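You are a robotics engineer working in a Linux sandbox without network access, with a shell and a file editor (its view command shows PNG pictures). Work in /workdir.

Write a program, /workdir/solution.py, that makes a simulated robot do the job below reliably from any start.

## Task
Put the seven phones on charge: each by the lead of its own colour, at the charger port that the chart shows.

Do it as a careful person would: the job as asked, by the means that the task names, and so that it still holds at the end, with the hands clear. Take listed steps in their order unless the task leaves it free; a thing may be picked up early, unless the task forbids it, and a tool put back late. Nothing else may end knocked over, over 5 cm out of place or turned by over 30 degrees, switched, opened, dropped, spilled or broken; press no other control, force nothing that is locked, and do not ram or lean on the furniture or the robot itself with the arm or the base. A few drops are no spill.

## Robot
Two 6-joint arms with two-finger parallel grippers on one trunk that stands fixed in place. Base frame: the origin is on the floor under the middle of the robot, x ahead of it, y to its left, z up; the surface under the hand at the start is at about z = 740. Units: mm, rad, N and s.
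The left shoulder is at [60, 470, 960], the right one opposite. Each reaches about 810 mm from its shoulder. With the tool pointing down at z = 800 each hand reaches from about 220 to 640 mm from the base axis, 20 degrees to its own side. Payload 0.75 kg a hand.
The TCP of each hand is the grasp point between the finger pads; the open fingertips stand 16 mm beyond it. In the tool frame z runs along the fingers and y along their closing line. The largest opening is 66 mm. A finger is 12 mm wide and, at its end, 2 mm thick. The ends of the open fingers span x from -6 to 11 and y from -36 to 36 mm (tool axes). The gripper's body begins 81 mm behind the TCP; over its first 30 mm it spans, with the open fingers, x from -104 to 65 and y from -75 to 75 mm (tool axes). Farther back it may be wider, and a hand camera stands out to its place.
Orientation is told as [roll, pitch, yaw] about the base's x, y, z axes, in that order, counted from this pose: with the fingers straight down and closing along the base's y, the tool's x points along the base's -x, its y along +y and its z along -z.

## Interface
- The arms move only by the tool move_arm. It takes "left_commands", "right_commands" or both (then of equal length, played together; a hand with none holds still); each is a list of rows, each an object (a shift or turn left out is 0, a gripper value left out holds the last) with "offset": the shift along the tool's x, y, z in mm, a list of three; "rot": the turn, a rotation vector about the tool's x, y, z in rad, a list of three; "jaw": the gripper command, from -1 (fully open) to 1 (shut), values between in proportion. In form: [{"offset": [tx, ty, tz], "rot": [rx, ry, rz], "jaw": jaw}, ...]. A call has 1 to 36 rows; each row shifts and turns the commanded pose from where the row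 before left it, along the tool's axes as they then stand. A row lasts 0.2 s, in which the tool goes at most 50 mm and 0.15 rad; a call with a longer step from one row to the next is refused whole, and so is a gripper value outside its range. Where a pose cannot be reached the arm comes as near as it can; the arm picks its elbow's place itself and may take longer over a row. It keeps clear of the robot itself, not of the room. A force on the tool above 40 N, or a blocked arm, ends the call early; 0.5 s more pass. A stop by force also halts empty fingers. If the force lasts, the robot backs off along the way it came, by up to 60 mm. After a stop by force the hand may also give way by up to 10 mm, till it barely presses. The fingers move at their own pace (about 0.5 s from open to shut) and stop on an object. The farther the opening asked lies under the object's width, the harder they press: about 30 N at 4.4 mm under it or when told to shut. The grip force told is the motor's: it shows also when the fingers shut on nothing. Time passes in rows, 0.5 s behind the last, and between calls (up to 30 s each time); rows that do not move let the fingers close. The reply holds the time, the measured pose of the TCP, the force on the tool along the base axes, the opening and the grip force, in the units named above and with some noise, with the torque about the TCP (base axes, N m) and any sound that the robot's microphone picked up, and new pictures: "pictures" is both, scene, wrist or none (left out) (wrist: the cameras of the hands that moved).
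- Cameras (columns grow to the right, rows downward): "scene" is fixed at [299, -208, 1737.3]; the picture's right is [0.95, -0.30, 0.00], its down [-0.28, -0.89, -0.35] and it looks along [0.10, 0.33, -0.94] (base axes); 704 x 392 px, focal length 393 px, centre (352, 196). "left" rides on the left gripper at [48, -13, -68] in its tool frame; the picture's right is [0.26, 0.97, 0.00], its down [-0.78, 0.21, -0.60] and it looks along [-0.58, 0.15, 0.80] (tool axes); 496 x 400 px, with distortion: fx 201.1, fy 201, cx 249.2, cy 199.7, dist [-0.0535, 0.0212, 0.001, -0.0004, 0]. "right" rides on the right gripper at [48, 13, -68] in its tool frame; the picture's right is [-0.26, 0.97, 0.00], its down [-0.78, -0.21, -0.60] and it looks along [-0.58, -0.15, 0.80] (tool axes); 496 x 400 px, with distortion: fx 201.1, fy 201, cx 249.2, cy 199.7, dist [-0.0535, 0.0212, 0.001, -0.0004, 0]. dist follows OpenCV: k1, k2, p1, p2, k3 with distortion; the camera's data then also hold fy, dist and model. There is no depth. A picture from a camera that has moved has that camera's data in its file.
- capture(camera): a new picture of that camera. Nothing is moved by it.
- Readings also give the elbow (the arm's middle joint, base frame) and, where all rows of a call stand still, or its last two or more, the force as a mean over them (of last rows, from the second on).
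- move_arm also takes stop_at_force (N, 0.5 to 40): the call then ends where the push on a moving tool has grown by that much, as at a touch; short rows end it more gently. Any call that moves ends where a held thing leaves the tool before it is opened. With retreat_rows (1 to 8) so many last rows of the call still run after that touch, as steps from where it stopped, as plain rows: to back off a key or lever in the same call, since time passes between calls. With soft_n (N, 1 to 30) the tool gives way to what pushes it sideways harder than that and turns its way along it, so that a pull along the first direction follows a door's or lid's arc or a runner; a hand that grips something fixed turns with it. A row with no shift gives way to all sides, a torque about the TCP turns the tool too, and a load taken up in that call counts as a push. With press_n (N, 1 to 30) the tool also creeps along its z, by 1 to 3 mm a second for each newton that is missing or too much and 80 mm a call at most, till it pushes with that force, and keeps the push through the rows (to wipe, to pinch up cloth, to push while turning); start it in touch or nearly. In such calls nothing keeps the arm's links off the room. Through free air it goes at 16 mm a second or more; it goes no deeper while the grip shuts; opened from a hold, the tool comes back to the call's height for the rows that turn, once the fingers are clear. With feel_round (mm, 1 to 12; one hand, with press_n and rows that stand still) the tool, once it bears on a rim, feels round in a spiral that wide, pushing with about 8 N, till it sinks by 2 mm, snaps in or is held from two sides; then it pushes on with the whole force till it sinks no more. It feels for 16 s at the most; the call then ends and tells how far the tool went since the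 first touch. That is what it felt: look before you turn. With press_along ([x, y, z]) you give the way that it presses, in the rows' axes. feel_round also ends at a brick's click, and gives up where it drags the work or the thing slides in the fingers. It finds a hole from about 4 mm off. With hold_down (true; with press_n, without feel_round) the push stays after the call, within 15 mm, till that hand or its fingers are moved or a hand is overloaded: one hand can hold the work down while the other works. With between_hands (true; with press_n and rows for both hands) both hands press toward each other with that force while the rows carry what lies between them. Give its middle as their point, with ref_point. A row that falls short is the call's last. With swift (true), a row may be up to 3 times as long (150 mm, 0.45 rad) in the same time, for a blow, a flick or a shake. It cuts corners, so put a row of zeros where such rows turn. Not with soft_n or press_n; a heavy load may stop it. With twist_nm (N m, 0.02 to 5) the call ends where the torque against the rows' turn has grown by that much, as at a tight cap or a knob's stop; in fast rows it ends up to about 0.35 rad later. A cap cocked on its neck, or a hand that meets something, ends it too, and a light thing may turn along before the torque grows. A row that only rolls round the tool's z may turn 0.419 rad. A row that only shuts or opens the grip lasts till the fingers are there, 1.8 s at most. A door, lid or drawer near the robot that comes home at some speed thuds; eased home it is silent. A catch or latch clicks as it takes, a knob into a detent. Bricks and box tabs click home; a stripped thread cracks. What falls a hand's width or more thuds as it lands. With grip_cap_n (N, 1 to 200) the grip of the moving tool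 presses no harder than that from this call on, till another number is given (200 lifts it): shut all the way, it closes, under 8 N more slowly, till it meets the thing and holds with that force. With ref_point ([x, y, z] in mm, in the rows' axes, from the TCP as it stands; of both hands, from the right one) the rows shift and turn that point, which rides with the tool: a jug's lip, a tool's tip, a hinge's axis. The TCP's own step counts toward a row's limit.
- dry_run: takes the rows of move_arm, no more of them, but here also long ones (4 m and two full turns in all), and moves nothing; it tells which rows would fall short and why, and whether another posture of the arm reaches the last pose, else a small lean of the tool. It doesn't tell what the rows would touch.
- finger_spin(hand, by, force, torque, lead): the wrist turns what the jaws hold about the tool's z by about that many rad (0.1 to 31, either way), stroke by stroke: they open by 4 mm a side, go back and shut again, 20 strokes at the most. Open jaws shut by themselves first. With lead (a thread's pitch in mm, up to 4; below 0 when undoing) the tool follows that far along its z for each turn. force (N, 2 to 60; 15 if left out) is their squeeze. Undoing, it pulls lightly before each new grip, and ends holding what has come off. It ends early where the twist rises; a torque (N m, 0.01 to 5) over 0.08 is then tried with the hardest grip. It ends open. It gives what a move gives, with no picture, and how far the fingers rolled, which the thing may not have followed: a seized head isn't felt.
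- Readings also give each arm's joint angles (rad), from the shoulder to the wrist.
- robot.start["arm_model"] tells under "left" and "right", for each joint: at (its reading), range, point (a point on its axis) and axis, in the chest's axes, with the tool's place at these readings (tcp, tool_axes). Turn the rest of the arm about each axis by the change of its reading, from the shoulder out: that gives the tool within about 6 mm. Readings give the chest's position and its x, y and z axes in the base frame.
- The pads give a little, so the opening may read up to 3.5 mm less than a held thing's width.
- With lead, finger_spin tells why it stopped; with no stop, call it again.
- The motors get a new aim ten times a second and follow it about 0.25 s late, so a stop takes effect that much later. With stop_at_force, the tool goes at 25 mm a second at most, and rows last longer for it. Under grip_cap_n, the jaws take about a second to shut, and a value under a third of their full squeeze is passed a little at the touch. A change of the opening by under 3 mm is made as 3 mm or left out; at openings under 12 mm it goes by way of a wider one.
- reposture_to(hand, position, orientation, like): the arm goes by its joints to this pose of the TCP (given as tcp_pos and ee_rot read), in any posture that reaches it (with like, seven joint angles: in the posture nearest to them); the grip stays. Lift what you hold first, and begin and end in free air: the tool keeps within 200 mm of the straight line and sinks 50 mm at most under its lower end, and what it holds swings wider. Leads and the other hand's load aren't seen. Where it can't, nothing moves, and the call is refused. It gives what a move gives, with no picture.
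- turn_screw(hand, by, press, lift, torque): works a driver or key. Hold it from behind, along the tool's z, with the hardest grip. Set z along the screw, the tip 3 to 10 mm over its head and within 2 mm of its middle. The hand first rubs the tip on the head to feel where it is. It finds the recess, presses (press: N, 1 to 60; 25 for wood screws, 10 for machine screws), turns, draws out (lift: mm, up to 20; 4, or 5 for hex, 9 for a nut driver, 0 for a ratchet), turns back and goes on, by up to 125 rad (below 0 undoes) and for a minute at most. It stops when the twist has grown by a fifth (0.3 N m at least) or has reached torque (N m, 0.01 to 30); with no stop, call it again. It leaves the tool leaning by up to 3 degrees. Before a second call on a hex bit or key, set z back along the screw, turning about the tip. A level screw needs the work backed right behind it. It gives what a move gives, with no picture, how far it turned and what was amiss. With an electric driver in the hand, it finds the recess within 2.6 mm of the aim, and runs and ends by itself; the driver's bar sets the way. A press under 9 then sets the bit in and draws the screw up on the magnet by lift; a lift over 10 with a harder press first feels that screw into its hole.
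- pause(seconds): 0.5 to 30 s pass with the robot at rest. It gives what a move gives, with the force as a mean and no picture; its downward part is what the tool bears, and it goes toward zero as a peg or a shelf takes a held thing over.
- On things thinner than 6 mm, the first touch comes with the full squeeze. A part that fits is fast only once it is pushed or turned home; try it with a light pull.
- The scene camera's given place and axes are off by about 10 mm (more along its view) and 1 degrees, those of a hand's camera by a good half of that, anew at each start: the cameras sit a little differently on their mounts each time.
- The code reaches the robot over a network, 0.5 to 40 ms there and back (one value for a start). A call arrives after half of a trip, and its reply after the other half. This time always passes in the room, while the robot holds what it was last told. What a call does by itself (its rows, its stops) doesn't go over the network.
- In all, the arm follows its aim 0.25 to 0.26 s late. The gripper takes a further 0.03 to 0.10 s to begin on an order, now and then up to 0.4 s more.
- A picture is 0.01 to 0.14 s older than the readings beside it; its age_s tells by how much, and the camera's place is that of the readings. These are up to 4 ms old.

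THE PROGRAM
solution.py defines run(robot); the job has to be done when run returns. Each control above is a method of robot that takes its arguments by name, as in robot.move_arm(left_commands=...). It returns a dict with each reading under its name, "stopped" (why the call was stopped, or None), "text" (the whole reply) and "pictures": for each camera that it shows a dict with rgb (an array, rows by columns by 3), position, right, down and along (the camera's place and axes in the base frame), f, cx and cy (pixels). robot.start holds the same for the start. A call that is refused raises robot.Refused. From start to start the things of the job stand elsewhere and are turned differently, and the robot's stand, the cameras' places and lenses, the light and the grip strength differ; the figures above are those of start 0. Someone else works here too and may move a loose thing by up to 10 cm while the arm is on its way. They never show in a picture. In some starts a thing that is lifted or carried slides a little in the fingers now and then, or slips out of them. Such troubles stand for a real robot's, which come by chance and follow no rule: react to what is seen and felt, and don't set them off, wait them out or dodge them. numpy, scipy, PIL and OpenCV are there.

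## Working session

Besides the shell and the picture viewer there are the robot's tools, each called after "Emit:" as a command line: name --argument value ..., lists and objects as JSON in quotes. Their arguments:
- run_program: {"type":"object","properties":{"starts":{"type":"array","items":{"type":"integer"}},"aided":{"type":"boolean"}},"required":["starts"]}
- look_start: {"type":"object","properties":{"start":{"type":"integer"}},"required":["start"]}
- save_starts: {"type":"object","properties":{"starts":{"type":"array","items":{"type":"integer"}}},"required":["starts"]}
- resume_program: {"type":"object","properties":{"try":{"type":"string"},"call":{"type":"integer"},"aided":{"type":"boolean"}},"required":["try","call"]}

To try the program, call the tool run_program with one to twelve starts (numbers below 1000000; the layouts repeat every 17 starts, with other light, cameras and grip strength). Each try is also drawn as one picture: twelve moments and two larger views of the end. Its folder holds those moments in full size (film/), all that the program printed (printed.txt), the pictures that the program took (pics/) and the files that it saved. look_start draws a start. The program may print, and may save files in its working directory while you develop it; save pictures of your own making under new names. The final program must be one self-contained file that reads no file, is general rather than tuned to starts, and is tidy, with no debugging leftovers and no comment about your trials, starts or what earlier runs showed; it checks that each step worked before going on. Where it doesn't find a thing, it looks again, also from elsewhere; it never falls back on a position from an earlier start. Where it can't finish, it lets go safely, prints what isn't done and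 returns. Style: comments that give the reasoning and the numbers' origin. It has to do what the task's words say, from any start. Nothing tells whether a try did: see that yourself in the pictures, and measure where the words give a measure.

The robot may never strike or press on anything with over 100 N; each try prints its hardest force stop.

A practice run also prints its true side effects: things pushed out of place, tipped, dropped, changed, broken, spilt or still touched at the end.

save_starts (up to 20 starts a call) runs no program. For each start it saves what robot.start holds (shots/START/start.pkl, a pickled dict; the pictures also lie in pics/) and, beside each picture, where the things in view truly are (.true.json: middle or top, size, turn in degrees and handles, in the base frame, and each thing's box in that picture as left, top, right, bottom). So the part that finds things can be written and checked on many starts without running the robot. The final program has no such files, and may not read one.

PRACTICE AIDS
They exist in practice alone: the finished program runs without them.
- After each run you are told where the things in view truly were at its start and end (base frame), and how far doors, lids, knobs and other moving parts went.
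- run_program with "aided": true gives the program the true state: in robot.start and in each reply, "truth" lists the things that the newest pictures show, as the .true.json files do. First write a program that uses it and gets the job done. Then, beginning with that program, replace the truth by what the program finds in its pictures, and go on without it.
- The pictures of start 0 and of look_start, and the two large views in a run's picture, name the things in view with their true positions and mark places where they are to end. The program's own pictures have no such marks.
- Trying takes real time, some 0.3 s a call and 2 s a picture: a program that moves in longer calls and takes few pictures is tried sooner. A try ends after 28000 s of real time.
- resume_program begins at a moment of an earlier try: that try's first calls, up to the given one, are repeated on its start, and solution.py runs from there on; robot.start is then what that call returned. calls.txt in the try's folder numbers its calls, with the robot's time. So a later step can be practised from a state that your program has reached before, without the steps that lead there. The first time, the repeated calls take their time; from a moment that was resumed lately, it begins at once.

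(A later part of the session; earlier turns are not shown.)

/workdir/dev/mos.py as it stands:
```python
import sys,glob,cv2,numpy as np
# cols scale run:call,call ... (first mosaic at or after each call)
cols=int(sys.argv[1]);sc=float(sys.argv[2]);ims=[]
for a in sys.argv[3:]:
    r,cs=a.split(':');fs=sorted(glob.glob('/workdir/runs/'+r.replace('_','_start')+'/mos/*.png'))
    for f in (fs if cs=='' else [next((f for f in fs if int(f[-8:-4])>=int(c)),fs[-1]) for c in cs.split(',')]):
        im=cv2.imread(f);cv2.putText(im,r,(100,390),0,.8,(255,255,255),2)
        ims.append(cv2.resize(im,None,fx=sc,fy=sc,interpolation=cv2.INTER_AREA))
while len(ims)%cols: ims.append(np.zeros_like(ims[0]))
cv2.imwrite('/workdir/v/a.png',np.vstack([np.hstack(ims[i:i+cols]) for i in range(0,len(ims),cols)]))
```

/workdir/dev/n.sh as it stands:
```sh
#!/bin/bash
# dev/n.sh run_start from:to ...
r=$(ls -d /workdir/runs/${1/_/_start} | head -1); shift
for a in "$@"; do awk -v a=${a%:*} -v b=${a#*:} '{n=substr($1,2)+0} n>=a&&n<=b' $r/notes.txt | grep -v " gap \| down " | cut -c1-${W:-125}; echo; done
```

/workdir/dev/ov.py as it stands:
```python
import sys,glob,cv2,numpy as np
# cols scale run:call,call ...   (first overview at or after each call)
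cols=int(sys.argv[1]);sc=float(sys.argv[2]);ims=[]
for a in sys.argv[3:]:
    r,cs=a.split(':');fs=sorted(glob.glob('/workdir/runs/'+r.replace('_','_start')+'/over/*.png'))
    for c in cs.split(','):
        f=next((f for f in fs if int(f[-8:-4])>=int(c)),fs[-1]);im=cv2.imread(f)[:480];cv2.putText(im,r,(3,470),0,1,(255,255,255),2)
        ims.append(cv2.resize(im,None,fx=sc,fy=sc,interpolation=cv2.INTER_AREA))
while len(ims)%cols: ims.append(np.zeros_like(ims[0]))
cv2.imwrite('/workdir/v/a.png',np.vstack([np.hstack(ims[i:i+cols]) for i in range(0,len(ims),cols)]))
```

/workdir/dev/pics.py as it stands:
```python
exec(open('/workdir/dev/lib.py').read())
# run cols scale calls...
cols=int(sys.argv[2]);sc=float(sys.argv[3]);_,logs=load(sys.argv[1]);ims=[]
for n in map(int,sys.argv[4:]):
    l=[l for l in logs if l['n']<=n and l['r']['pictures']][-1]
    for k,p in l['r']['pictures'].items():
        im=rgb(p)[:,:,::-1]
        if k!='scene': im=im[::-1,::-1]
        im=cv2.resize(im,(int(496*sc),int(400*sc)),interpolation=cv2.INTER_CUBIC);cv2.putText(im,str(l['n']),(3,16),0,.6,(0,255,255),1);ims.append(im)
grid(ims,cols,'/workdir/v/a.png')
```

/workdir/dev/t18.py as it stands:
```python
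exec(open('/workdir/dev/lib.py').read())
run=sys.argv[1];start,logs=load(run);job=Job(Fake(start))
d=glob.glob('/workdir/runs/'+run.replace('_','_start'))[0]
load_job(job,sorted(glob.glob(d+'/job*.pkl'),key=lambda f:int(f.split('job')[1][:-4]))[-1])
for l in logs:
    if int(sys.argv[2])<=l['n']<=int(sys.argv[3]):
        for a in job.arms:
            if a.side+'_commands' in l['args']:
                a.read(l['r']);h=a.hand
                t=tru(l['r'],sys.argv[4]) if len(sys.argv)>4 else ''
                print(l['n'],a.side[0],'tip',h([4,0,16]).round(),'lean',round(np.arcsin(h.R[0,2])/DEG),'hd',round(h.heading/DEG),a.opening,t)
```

View /workdir/v/b.png

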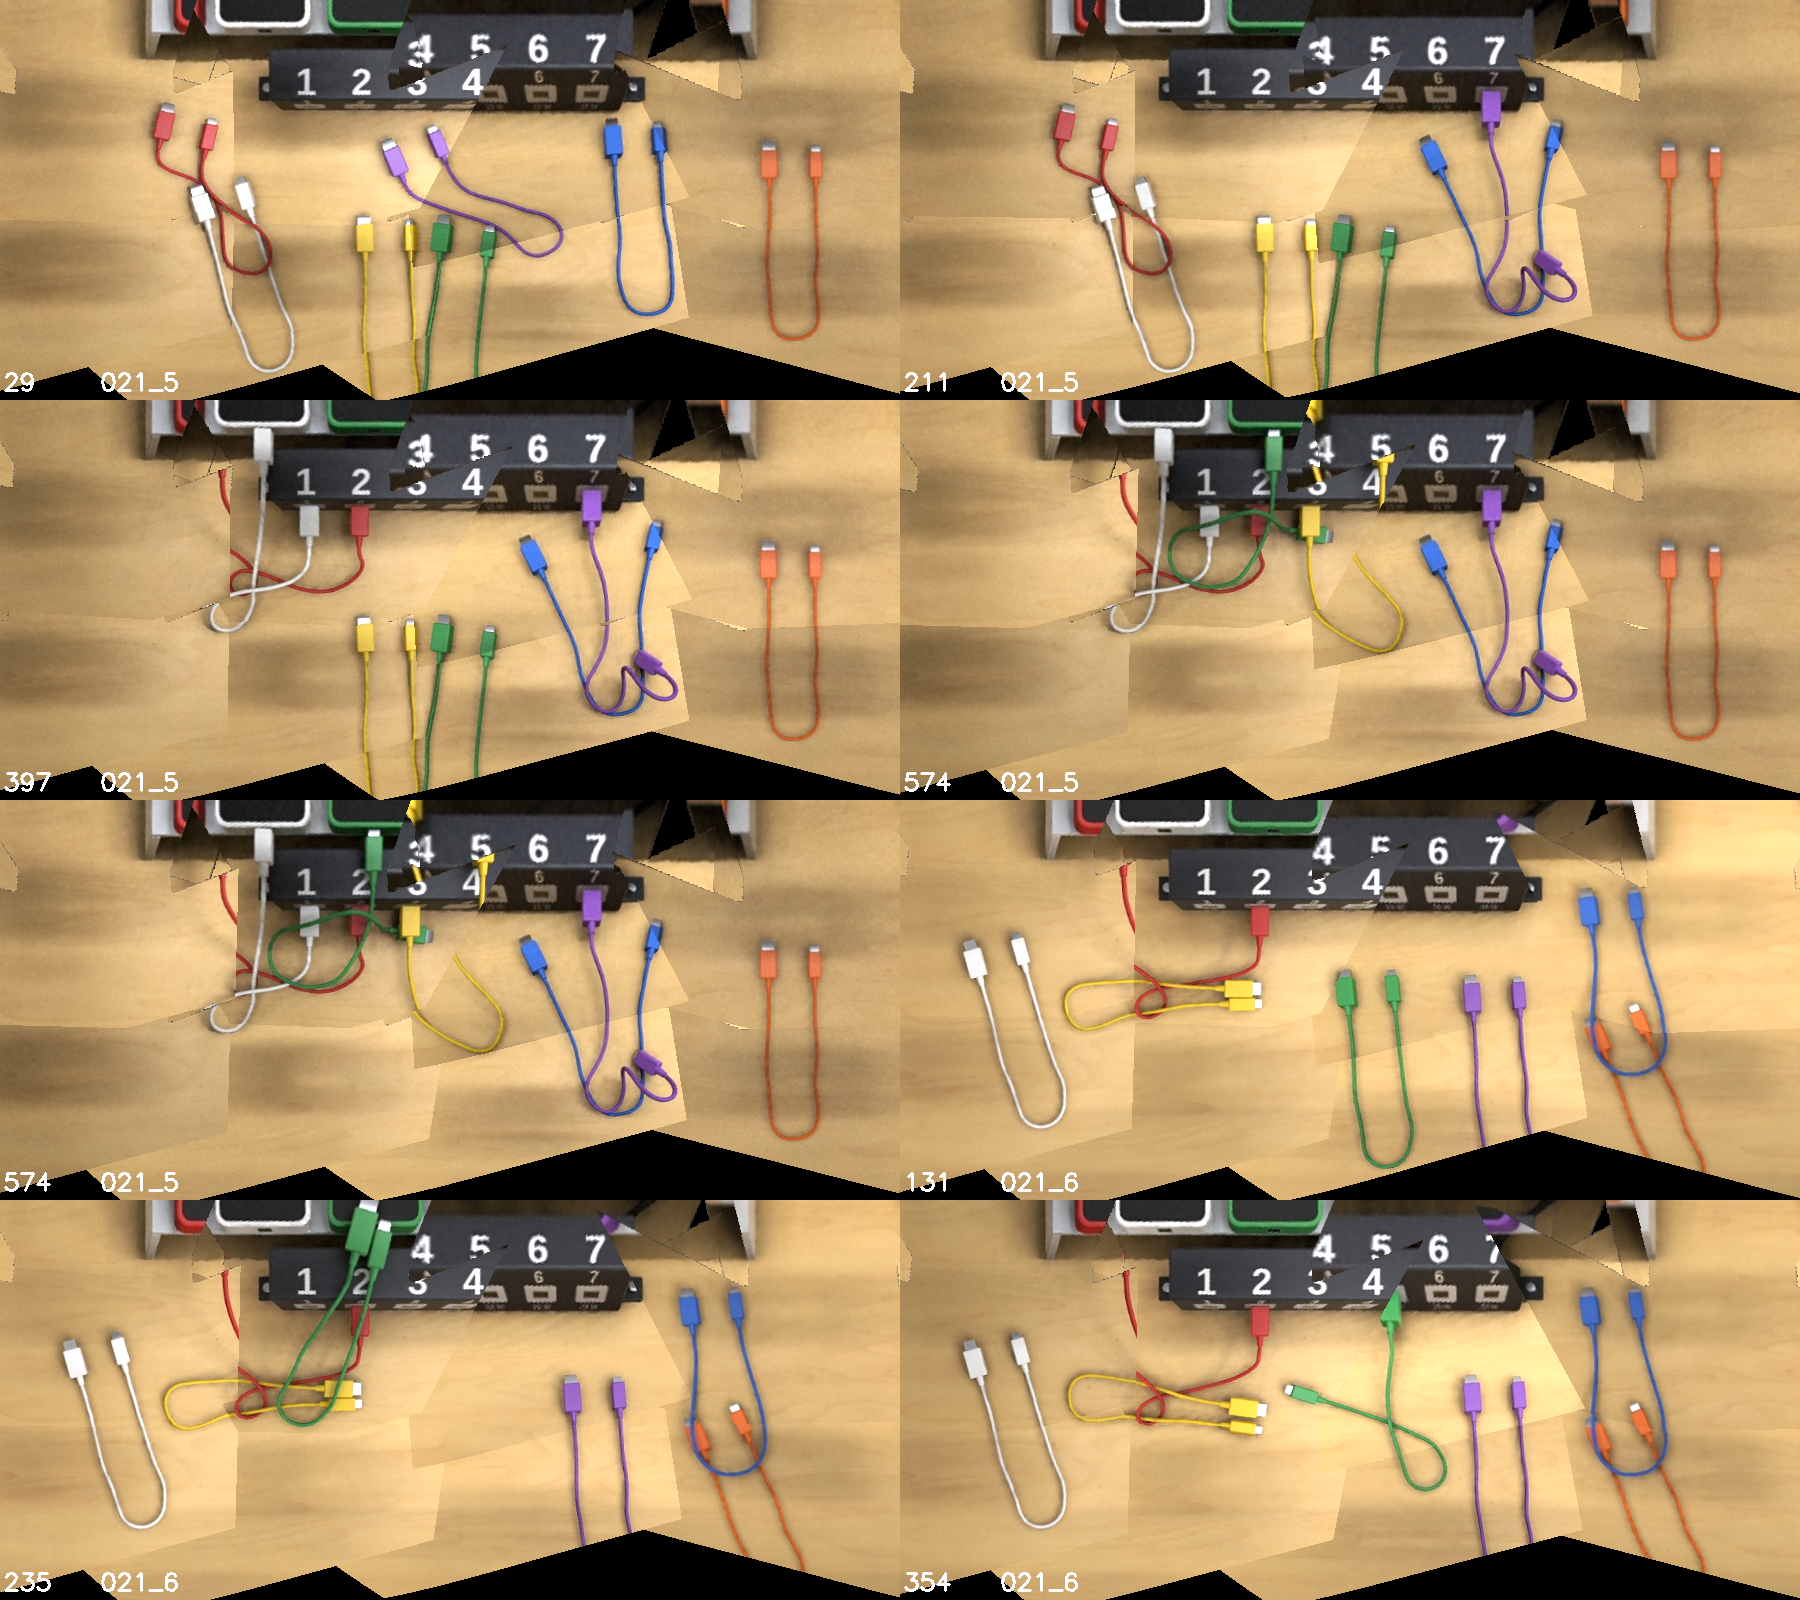

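```bash
cd /workdir; python3 dev/pics.py 021_6 3 1.2 170 171 174 175 182 183 ; cp v/a.png v/b.png;  python3 dev/pics.py 021_5 3 1.2 432 433 435 436 444 445; python3 - <<'E'
import cv2,numpy as np
cv2.imwrite('v/a.png',np.vstack([cv2.imread('v/b.png'),cv2.imread('v/a.png')]))
E
W=150 dev/n.sh 021_6 170:200 | grep -v "locate"| head -40; python3 dev/t18.py 021_6 176 192 "wide green plug";  python3 dev/t18.py 021_5 439 446 "wide green plug"
```

```text
#170 ===== green narrow 37.51
#171   find [-79.45 -42.86   0.  ] narrow 0.63 0.63 [-24.95 -48.74   4.17] 19.66
#172   find [-70. -46.   0.] narrow 0.66 0.66 [-21.79 -47.66   4.21] 19.92
#173   find [ -50. -110.    0.] narrow 0.72 0.72 [-22.27 -48.     3.78] 19.03
#174   find [-180. -110.    0.] narrow 0.68 0.68 [-19.2  -45.96   4.01] 22.67
#182   grip (13.57 3.10 left 30.00 21)
#184   aim 0.99 66 [ 0.64  0.62 -0.26  0.73 -1.49  0.45] [-21.63 -47.38   3.52]
#185   aim 0.88 59 [ 0.4  -0.05  0.5   3.28  1.07 -0.21] [-21.23 -47.43   4.03]
#189   shut 11.80 30.10 [ 3.66 -0.19  6.74 -0.61 -1.66 -0.25]
#193   measure 0.65 36 [-2.39 -0.05 -4.99  0.11 20.17  0.36] 11.80
#194   measure 0.88 51 [-1.35  0.03 -0.81  0.16  3.53  0.47] 11.80

176 l tip [-141.  112.  146.] lean -9 hd 0 65.9 ([500.0, 44.0, 760.0], -90.0, 89)
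177 l tip [-212.  367.  245.] lean -1 hd -1 65.9 ([500.0, 44.0, 760.0], -90.0, 89)
178 r tip [  -2. -352.  131.] lean -8 hd 0 65.9 ([500.0, 44.0, 760.0], -90.0, 89)
179 r tip [-125. -360.  128.] lean -8 hd 0 65.9 ([500.0, 44.0, 760.0], -90.0, 89)
180 r tip [-216. -544.  243.] lean 3 hd 3 65.9 ([500.0, 44.0, 760.0], -90.0, 89)
181 l tip [ -3. 344. 149.] lean -9 hd 0 65.9 ([500.0, 44.0, 760.0], -90.0, 89)
182 l tip [-147.  346.  150.] lean -8 hd 0 65.9 ([500.0, 44.0, 760.0], -90.0, 89)
183 l tip [-41. -55.  88.] lean 28 hd 19 24.1 ([500.0, 44.0, 760.0], -90.0, 89)
184 l tip [-39. -58.  59.] lean 28 hd 19 24.1 ([500.0, 44.0, 760.0], -90.0, 89)
185 l tip [-39. -57.  23.] lean 28 hd 19 24.1 ([500.0, 44.0, 760.0], -90.0, 90)
186 l tip [-38. -56.  16.] lean 29 hd 19 24.1 ([500.0, 44.0, 759.0], -90.0, 94)
187 l tip [-37. -57.  13.] lean 30 hd 19 24.1 ([500.0, 44.0, 759.0], -90.0, 95)
188 l tip [-36. -58.  10.] lean 30 hd 19 24.4 ([500.0, 44.0, 758.0], -89.0, 96)
189 l tip [-37. -55.   9.] lean 30 hd 19 11.8 ([500.0, 43.0, 758.0], -87.0, 97)
190 l tip [-48. -49.   9.] lean 31 hd 20 11.8 ([488.0, 42.0, 763.0], -88.0, 117)
191 l tip [-75. -47.  49.] lean 28 hd 20 11.8 ([458.0, 37.0, 806.0], -77.0, 124)
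192 l tip [-12.  83.  77.] lean 30 hd 0 11.8 ([517.0, 160.0, 834.0], -96.0, 125)
439 l tip [-40. -44.   4.] lean 27 hd 26 23.9 ([500.0, 44.0, 760.0], -91.0, 90)
440 l tip [-40. -44.   4.] lean 27 hd 26 11.7 ([500.0, 44.0, 760.0], -90.0, 90)
441 l tip [-57. -41.   4.] lean 28 hd 26 11.7 ([500.0, 44.0, 760.0], -91.0, 90)
442 l tip [-71. -38.  58.] lean 26 hd 27 11.7 ([500.0, 44.0, 761.0], -90.0, 86)
443 l tip [-54.  31.  59.] lean 26 hd -7 12.0 ([498.0, 47.0, 762.0], -103.0, 81)
444 l tip [-9. 89. 61.] lean 27 hd 0 11.7 ([500.0, 112.0, 752.0], -152.0, 67)
445 l tip [18. 88. 54.] lean 44 hd 1 11.7 ([494.0, 119.0, 755.0], -140.0, 54)
446 l tip [ 7. 84. 48.] lean 44 hd 1 11.7 ([490.0, 105.0, 753.0], -152.0, 63)
```

View /workdir/v/a.png

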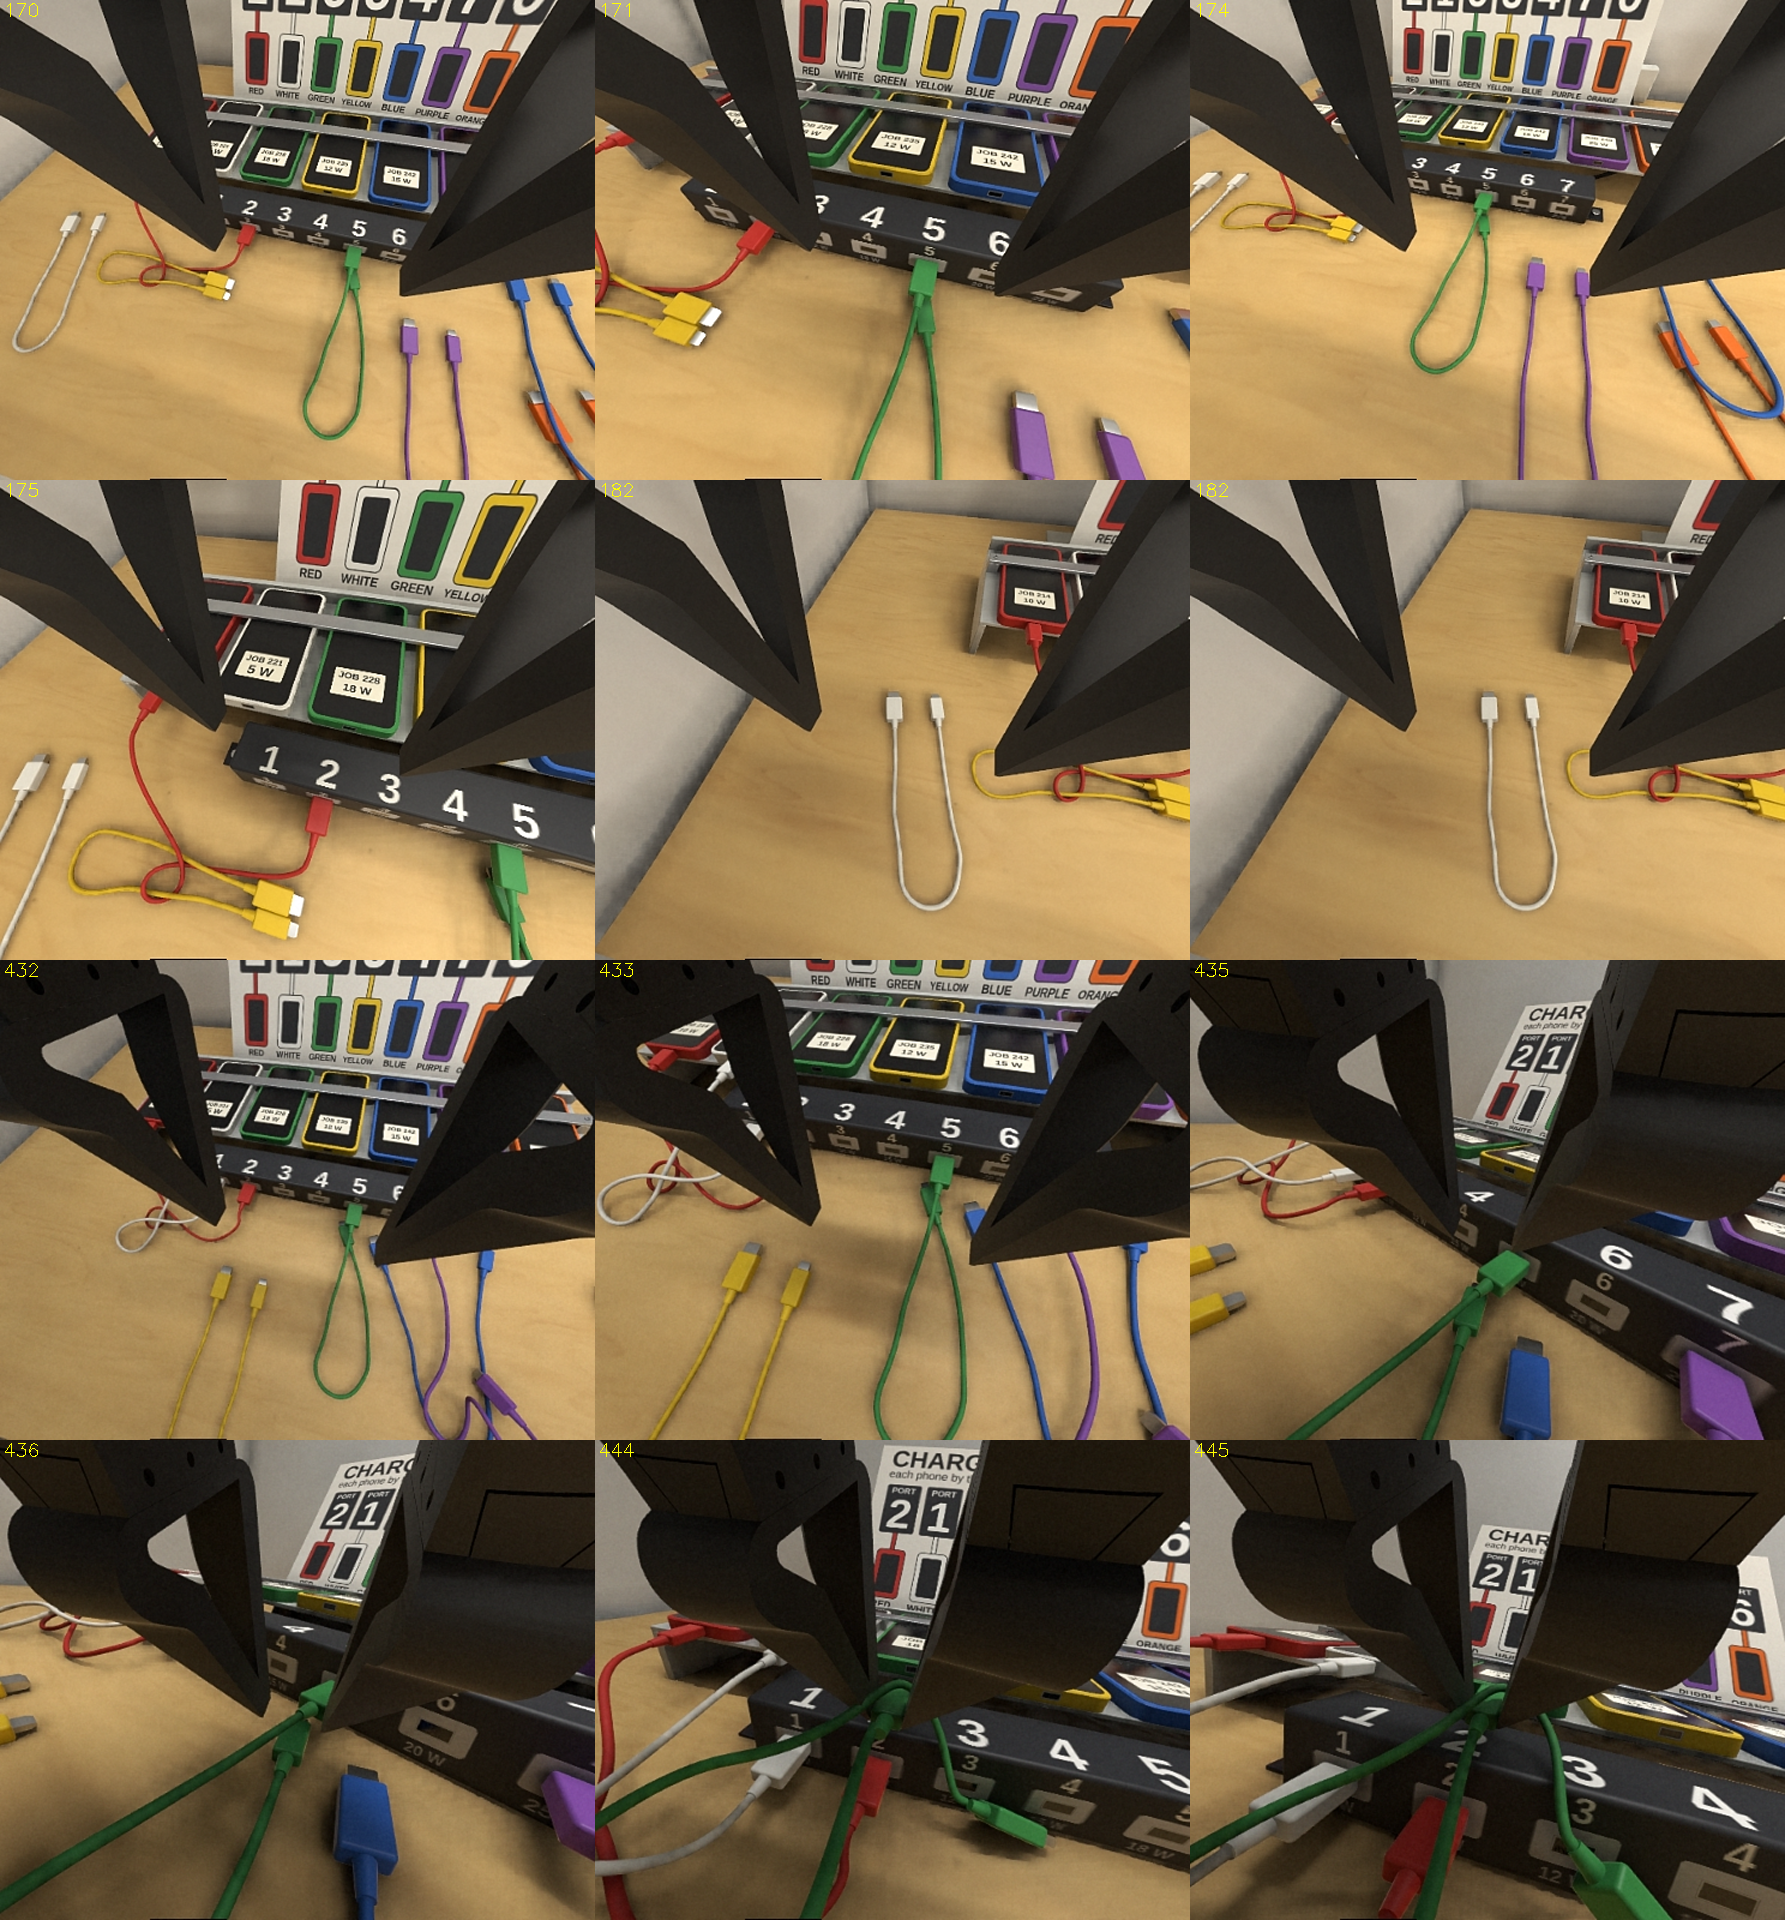

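```bash
cd /workdir
python3 dev/ov.py 3 .6 021_1:264,303,338,380,426,440 021_13:343,355,378,391,130,184 021_2:489,621,723,767,802,869; cp v/a.png v/b.png;  python3 dev/mos.py 3 .66 021_1:0,260,430 021_13:0,120,330 021_2:0,480,720
```

```text
(no output)
```

View /workdir/v/a.png

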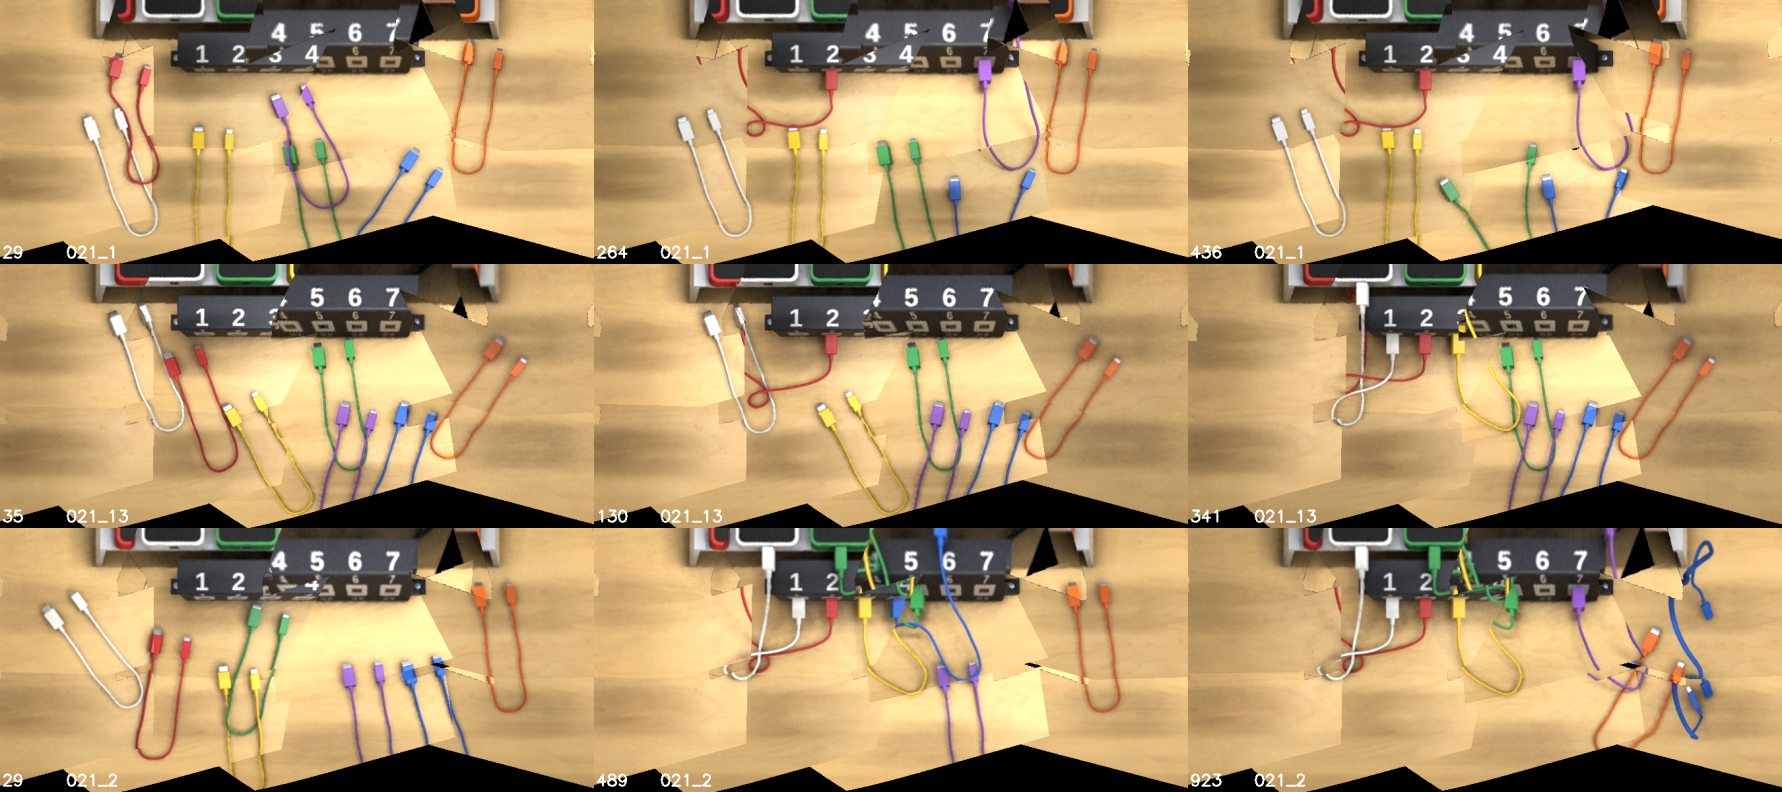

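View /workdir/v/b.png

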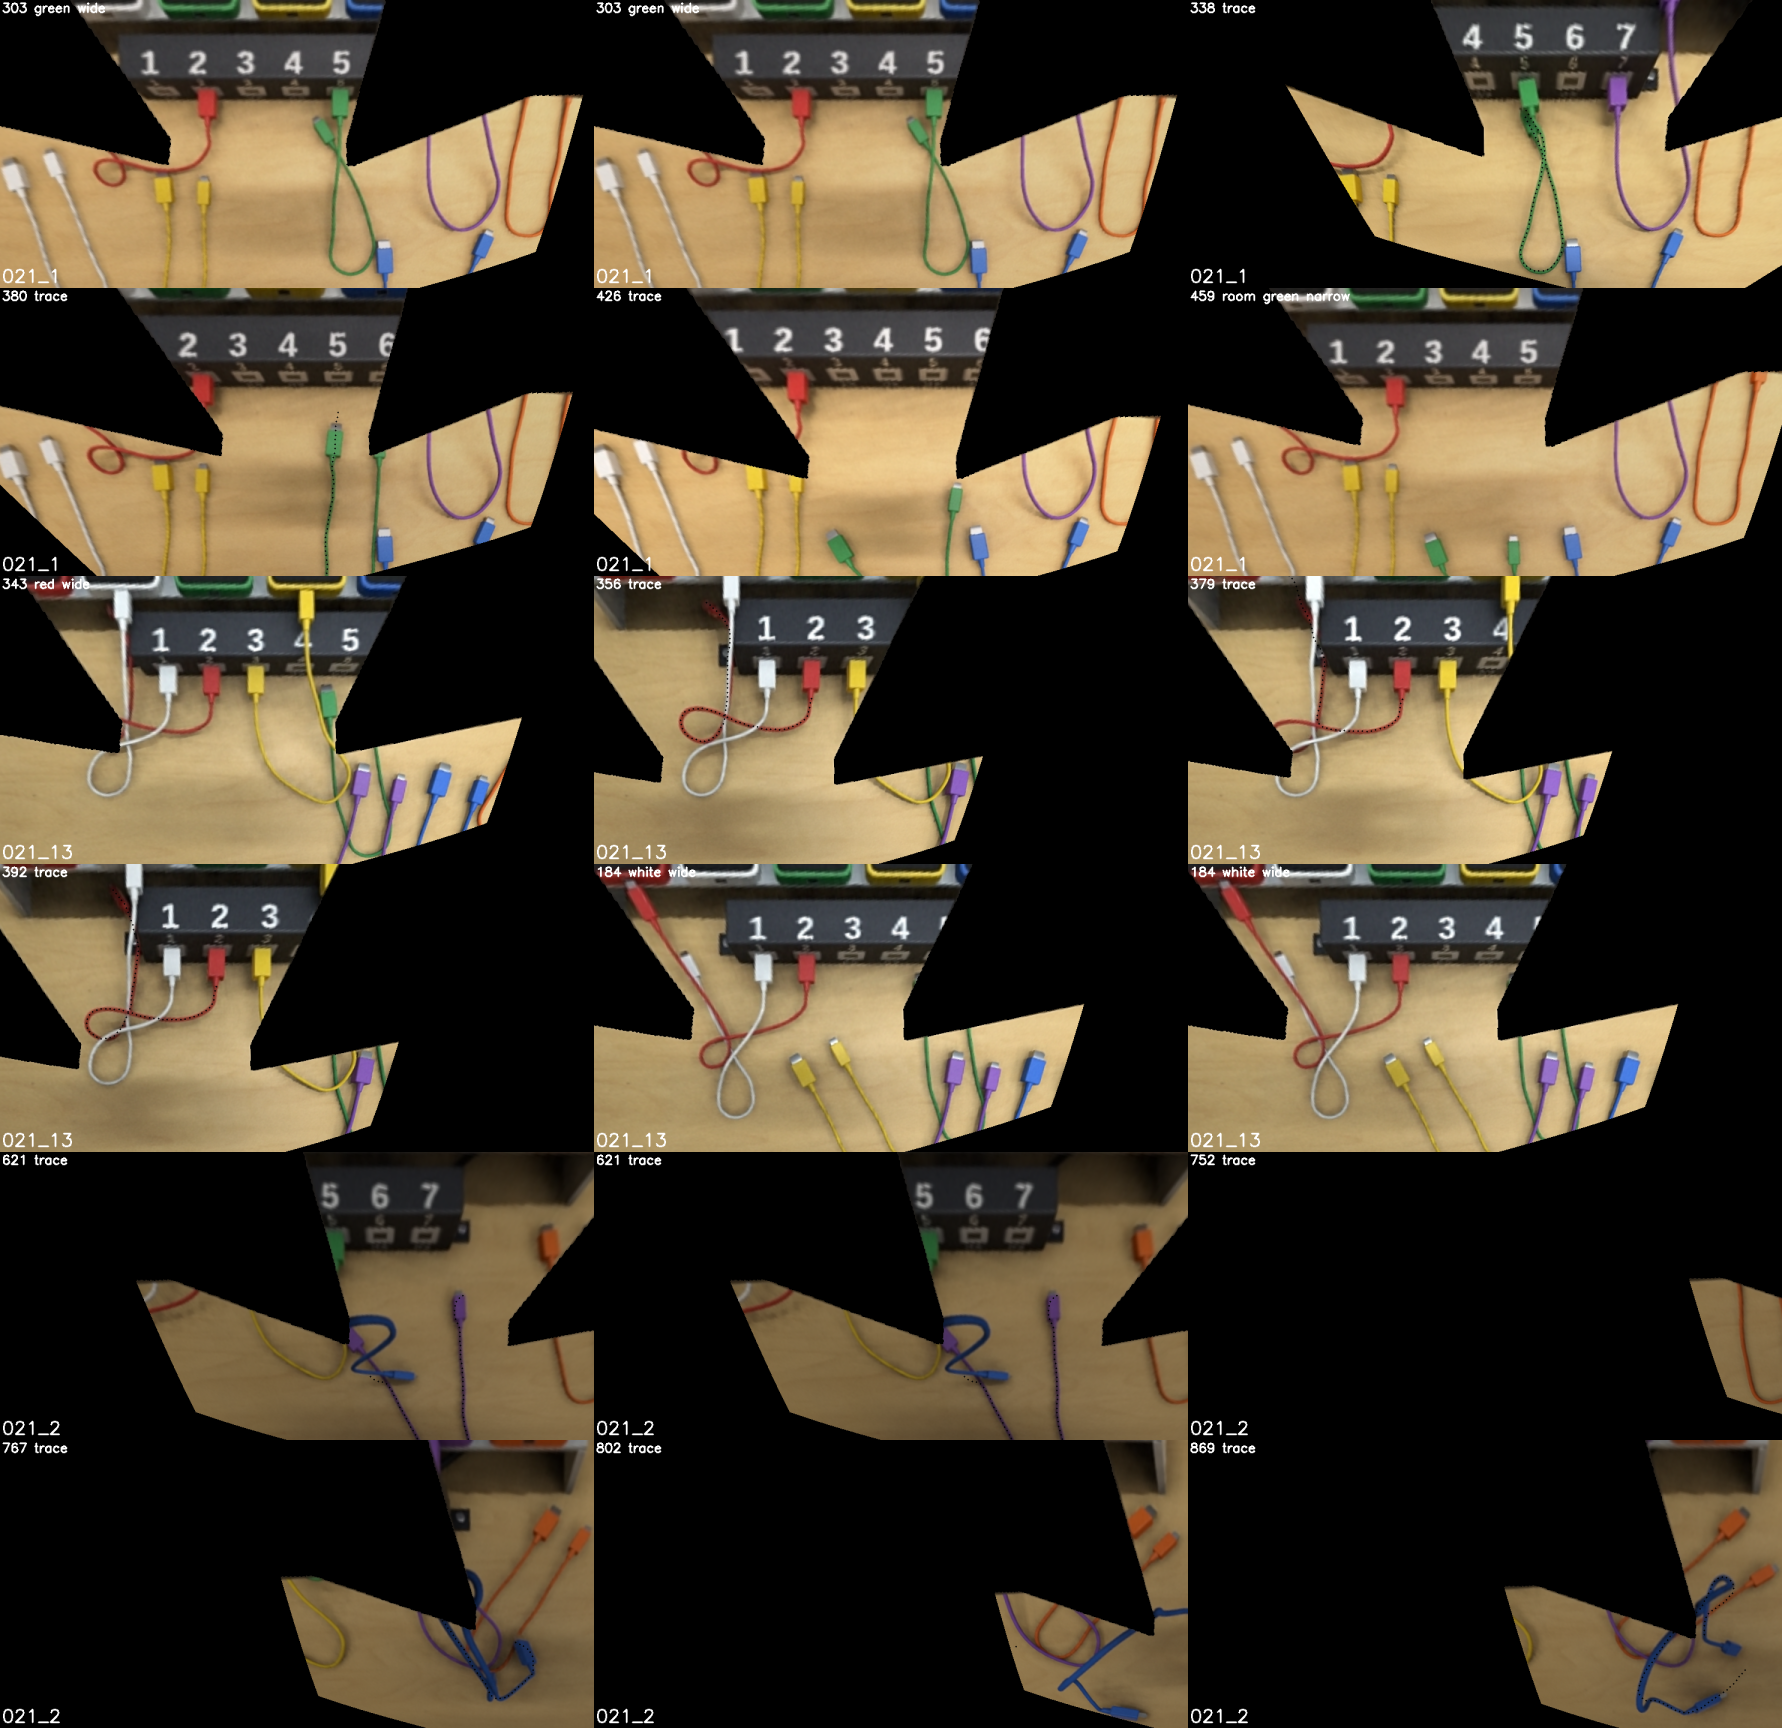

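```bash
cd /workdir; cat src/g_run.py dev/mk.sh dev/final.sh; cat src/c_hand.py | head -30; sed -n 1,40p src/b_station.py; python3 dev/mos.py 3 .66 021_{0,7,9,10,11}:0 020_3:0
```

```text
def run(robot):
    robot = Spy(robot)  #dev
    job = Job(robot)
    try:
        if RESUME: load_job(job, RESUME)  #dev
        else: job.prepare()  #dev
        #final job.prepare()
        job.work()
    except Trouble as trouble:
        print(f"Giving up: {trouble}.")
        job.recover()
    finally: dump(robot.start)  #dev
    for arm in job.arms:
        try:
            job.park(arm)
        except Trouble as trouble:
            print(f"While parking, {trouble}.")
    left = [f"the {plug.name} {colour} plug" for colour in COLOURS for plug in (WIDE, NARROW)
            if End(colour, plug) not in job.seated]
    print("Not plugged in: " + ", ".join(left) + "." if left else "All seven phones are on charge.")
#!/bin/bash
# dev build: dev/mk.sh 'RESUME="..."' 'OVERVIEW=True'
cd /workdir; cat src/[a-y]_*.py dev/devbase.py > solution.py; for l in "$@"; do echo "$l" >> solution.py; done; python -c "import ast;ast.parse(open('solution.py').read())"
#!/bin/bash
cd /workdir; cat src/[a-y]_*.py | grep -v '#dev$' | sed 's/#final //' > solution.py; python -c "import ast;ast.parse(open('solution.py').read())"


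# ---------------------------------------------------------------- the hand as its camera sees it

def nominal_mount(side):
    """The hand camera in the tool frame, as the robot's description gives it."""
    s = 1 if side == "left" else -1
    axes = np.array([[0.256 * s, 0.9667, 0], [-0.7756, 0.2054 * s, -0.597], [-0.5771, 0.1527 * s, 0.8023]])
    return Pose(Rotation.from_matrix(axes.T).as_matrix(), [47.6, -12.8 * s, -67.9])


def finger_edges(side, opening):
    """The straight stretches of the fingers' outline in the tool frame (measured in pictures)."""
    edges = Edges()
    for s in (1, -1):
        def at(x, y, z):
            return np.array([x, s * (y + opening / 2 - 0.12), z])
        # The camera sits over one finger, whose inner side shows only when it is wide open.
        if (s == 1) == (side == "left") or opening > 60:
            edges.line(at(-0.42, 0, 16), at(-18.73, 5.1, -34), [-1, -s, 0], 25)
            edges.line(at(1.5, 0, 16), at(7, 0, 16), [0, -s, 1], 5)
        edges.line(at(9.29, 2.14, 16), at(15.27, 15.29, -14), [1, 0, 1], 20)
    return edges


# Two convex solids round a finger's blade and knuckle, with y counted from its inner face.
FINGER = [np.array([[-0.4, -0.1, 16], [9.3, -0.1, 16], [9.3, 2, 16], [-24, 7, -50], [19.7, 4.9, -23.8],
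                    [17.8, 20, -27.3], [20.7, 28.1, -43.5], [-30.8, 75, -37.5]]),
          np.array([[10, 9, -22.3], [11.8, 24.5, -32.4], [28.1, 7, -48.4], [32.1, 21.4, -55], [-33, 85, -55],
                    [-21.2, 5.8, -55], [4, 28, -24.7], [25.9, 28.8, -43.9], [-20, 8, -90], [-30, 85, -90]])]


# ---------------------------------------------------------------- the charging station
# Its frame is the program's world: the origin is on the table under the middle port, x runs
# into the ports and y along them to the left. The sizes (mm) are the station's own, measured
# by triangulation from hand-camera pictures; where it stands is found anew each time.

TABLE_Z = 740.0  # in the base frame, as the robot's description gives it
PORT_PITCH, PORT_Z = 46.0, 20.16
CHARGER_TOP, CHARGER_DEPTH, CHARGER_HALF = 42.2, 42.0, 168.0
PHONE_PITCH, PHONE_X, SOCKET_Z, PHONE_TOP = 84.0, 49.6, 55.83, 61.3
RACK_X, RACK_HALF = 48.0, 305.0

# Outlines of the numerals on the charger's top (mm to the right, mm behind its face).
# The chart is set in the same type.
DIGITS = {
    1: "-1.5,26.1 -7.2,22.3 -6.9,19.1 -1.9,22 -1.6,7.4 -7,7.3 -6.8,4.1 7.4,4.1 7.3,7.2 2.8,7.3 2.3,8.3 "
       "2.5,25.8",
    2: "-3.8,25.7 -6.7,23.3 -7.8,19.8 -3.8,19.5 -2.2,22.1 0,22.5 2.2,21.3 2.1,18.2 -7.2,9.2 -8.1,4.4 6.8,4.3 "
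       "6.8,7.8 -3.6,7.9 5.6,15.8 6.9,20 5.7,24 1.6,26.2",
    3: "-1.3,26.4 -5.9,24.5 -8.1,20.3 -4.1,19.8 -1.6,22.6 2,21.9 2.2,17.9 -2.7,16.7 -2.6,13.9 2.7,12.8 "
       "2.7,8.3 -1.6,7.3 -4.3,10.5 -8.1,10.2 -7.2,7.1 -4.5,4.8 0.5,4 5.4,5.5 7.3,9.6 6.4,13.3 3.5,15.4 "
       "6.6,18.4 6.5,22.6 3.9,25.4",
    4: "0.6,26.1 -8.5,11.9 -8.4,8.7 1.2,8.6 1.3,4.2 5.2,4.2 5.4,8.4 8.1,8.7 8.1,11.6 5.3,12 5.5,26 / "
       "1.2,21.3 1.3,11.8 -5.2,11.7",
    5: "-6.6,26.1 -7.3,13.8 -3.7,13.7 -1.3,15.2 1.2,15.1 3.1,13.2 3.1,9.8 1.2,7.6 -2.2,7.7 -4.2,10.1 "
       "-8.1,9.7 -6.4,6.1 -2.3,4.1 3.6,4.7 7.2,8.6 7.1,15 3.2,18.8 -3,18.2 -2.8,22 -2,22.6 6.1,22.7 6.3,25.5 "
       "5.3,26.1",
    6: "1.1,26.3 -3,25.5 -5.8,23.1 -7.5,19.1 -7.7,12.1 -5.9,7 -2.5,4.4 2.1,4.3 5.8,6.5 7.2,10.5 6.6,15 "
       "4,17.7 0.3,18.3 -3.6,16.6 -3,20.2 -1.3,22.4 1.1,22.4 3.2,20.5 6.7,21.2 4.9,24.8 / -0.8,14.9 1.9,14.3 "
       "3,11.8 2.5,8.6 0.2,7.3 -2.1,8 -3.3,10.3 -3.1,13.5",
    7: "7,26.2 -6.5,26.3 -7.8,25.5 -7.7,22.4 2.7,22.3 -3.1,12.1 -4.7,4.3 -0.4,4.3 1.3,12.5 7.2,22.9",
}
DIGITS = {n: [np.array([p.split(",") for p in loop.split()], float) for loop in text.split("/")]
          for n, text in DIGITS.items()}
DIGIT_MIDDLE = 15.2


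def port_place(number):
    return np.array([0, PORT_PITCH * (4 - number), PORT_Z])Traceback (most recent call last):
  File "/workdir/dev/mos.py", line 6, in <module>
    for f in (fs if cs=='' else [next((f for f in fs if int(f[-8:-4])>=int(c)),fs[-1]) for c in cs.split(',')]):
                                                                               ~~^^^^
IndexError: list index out of range
```

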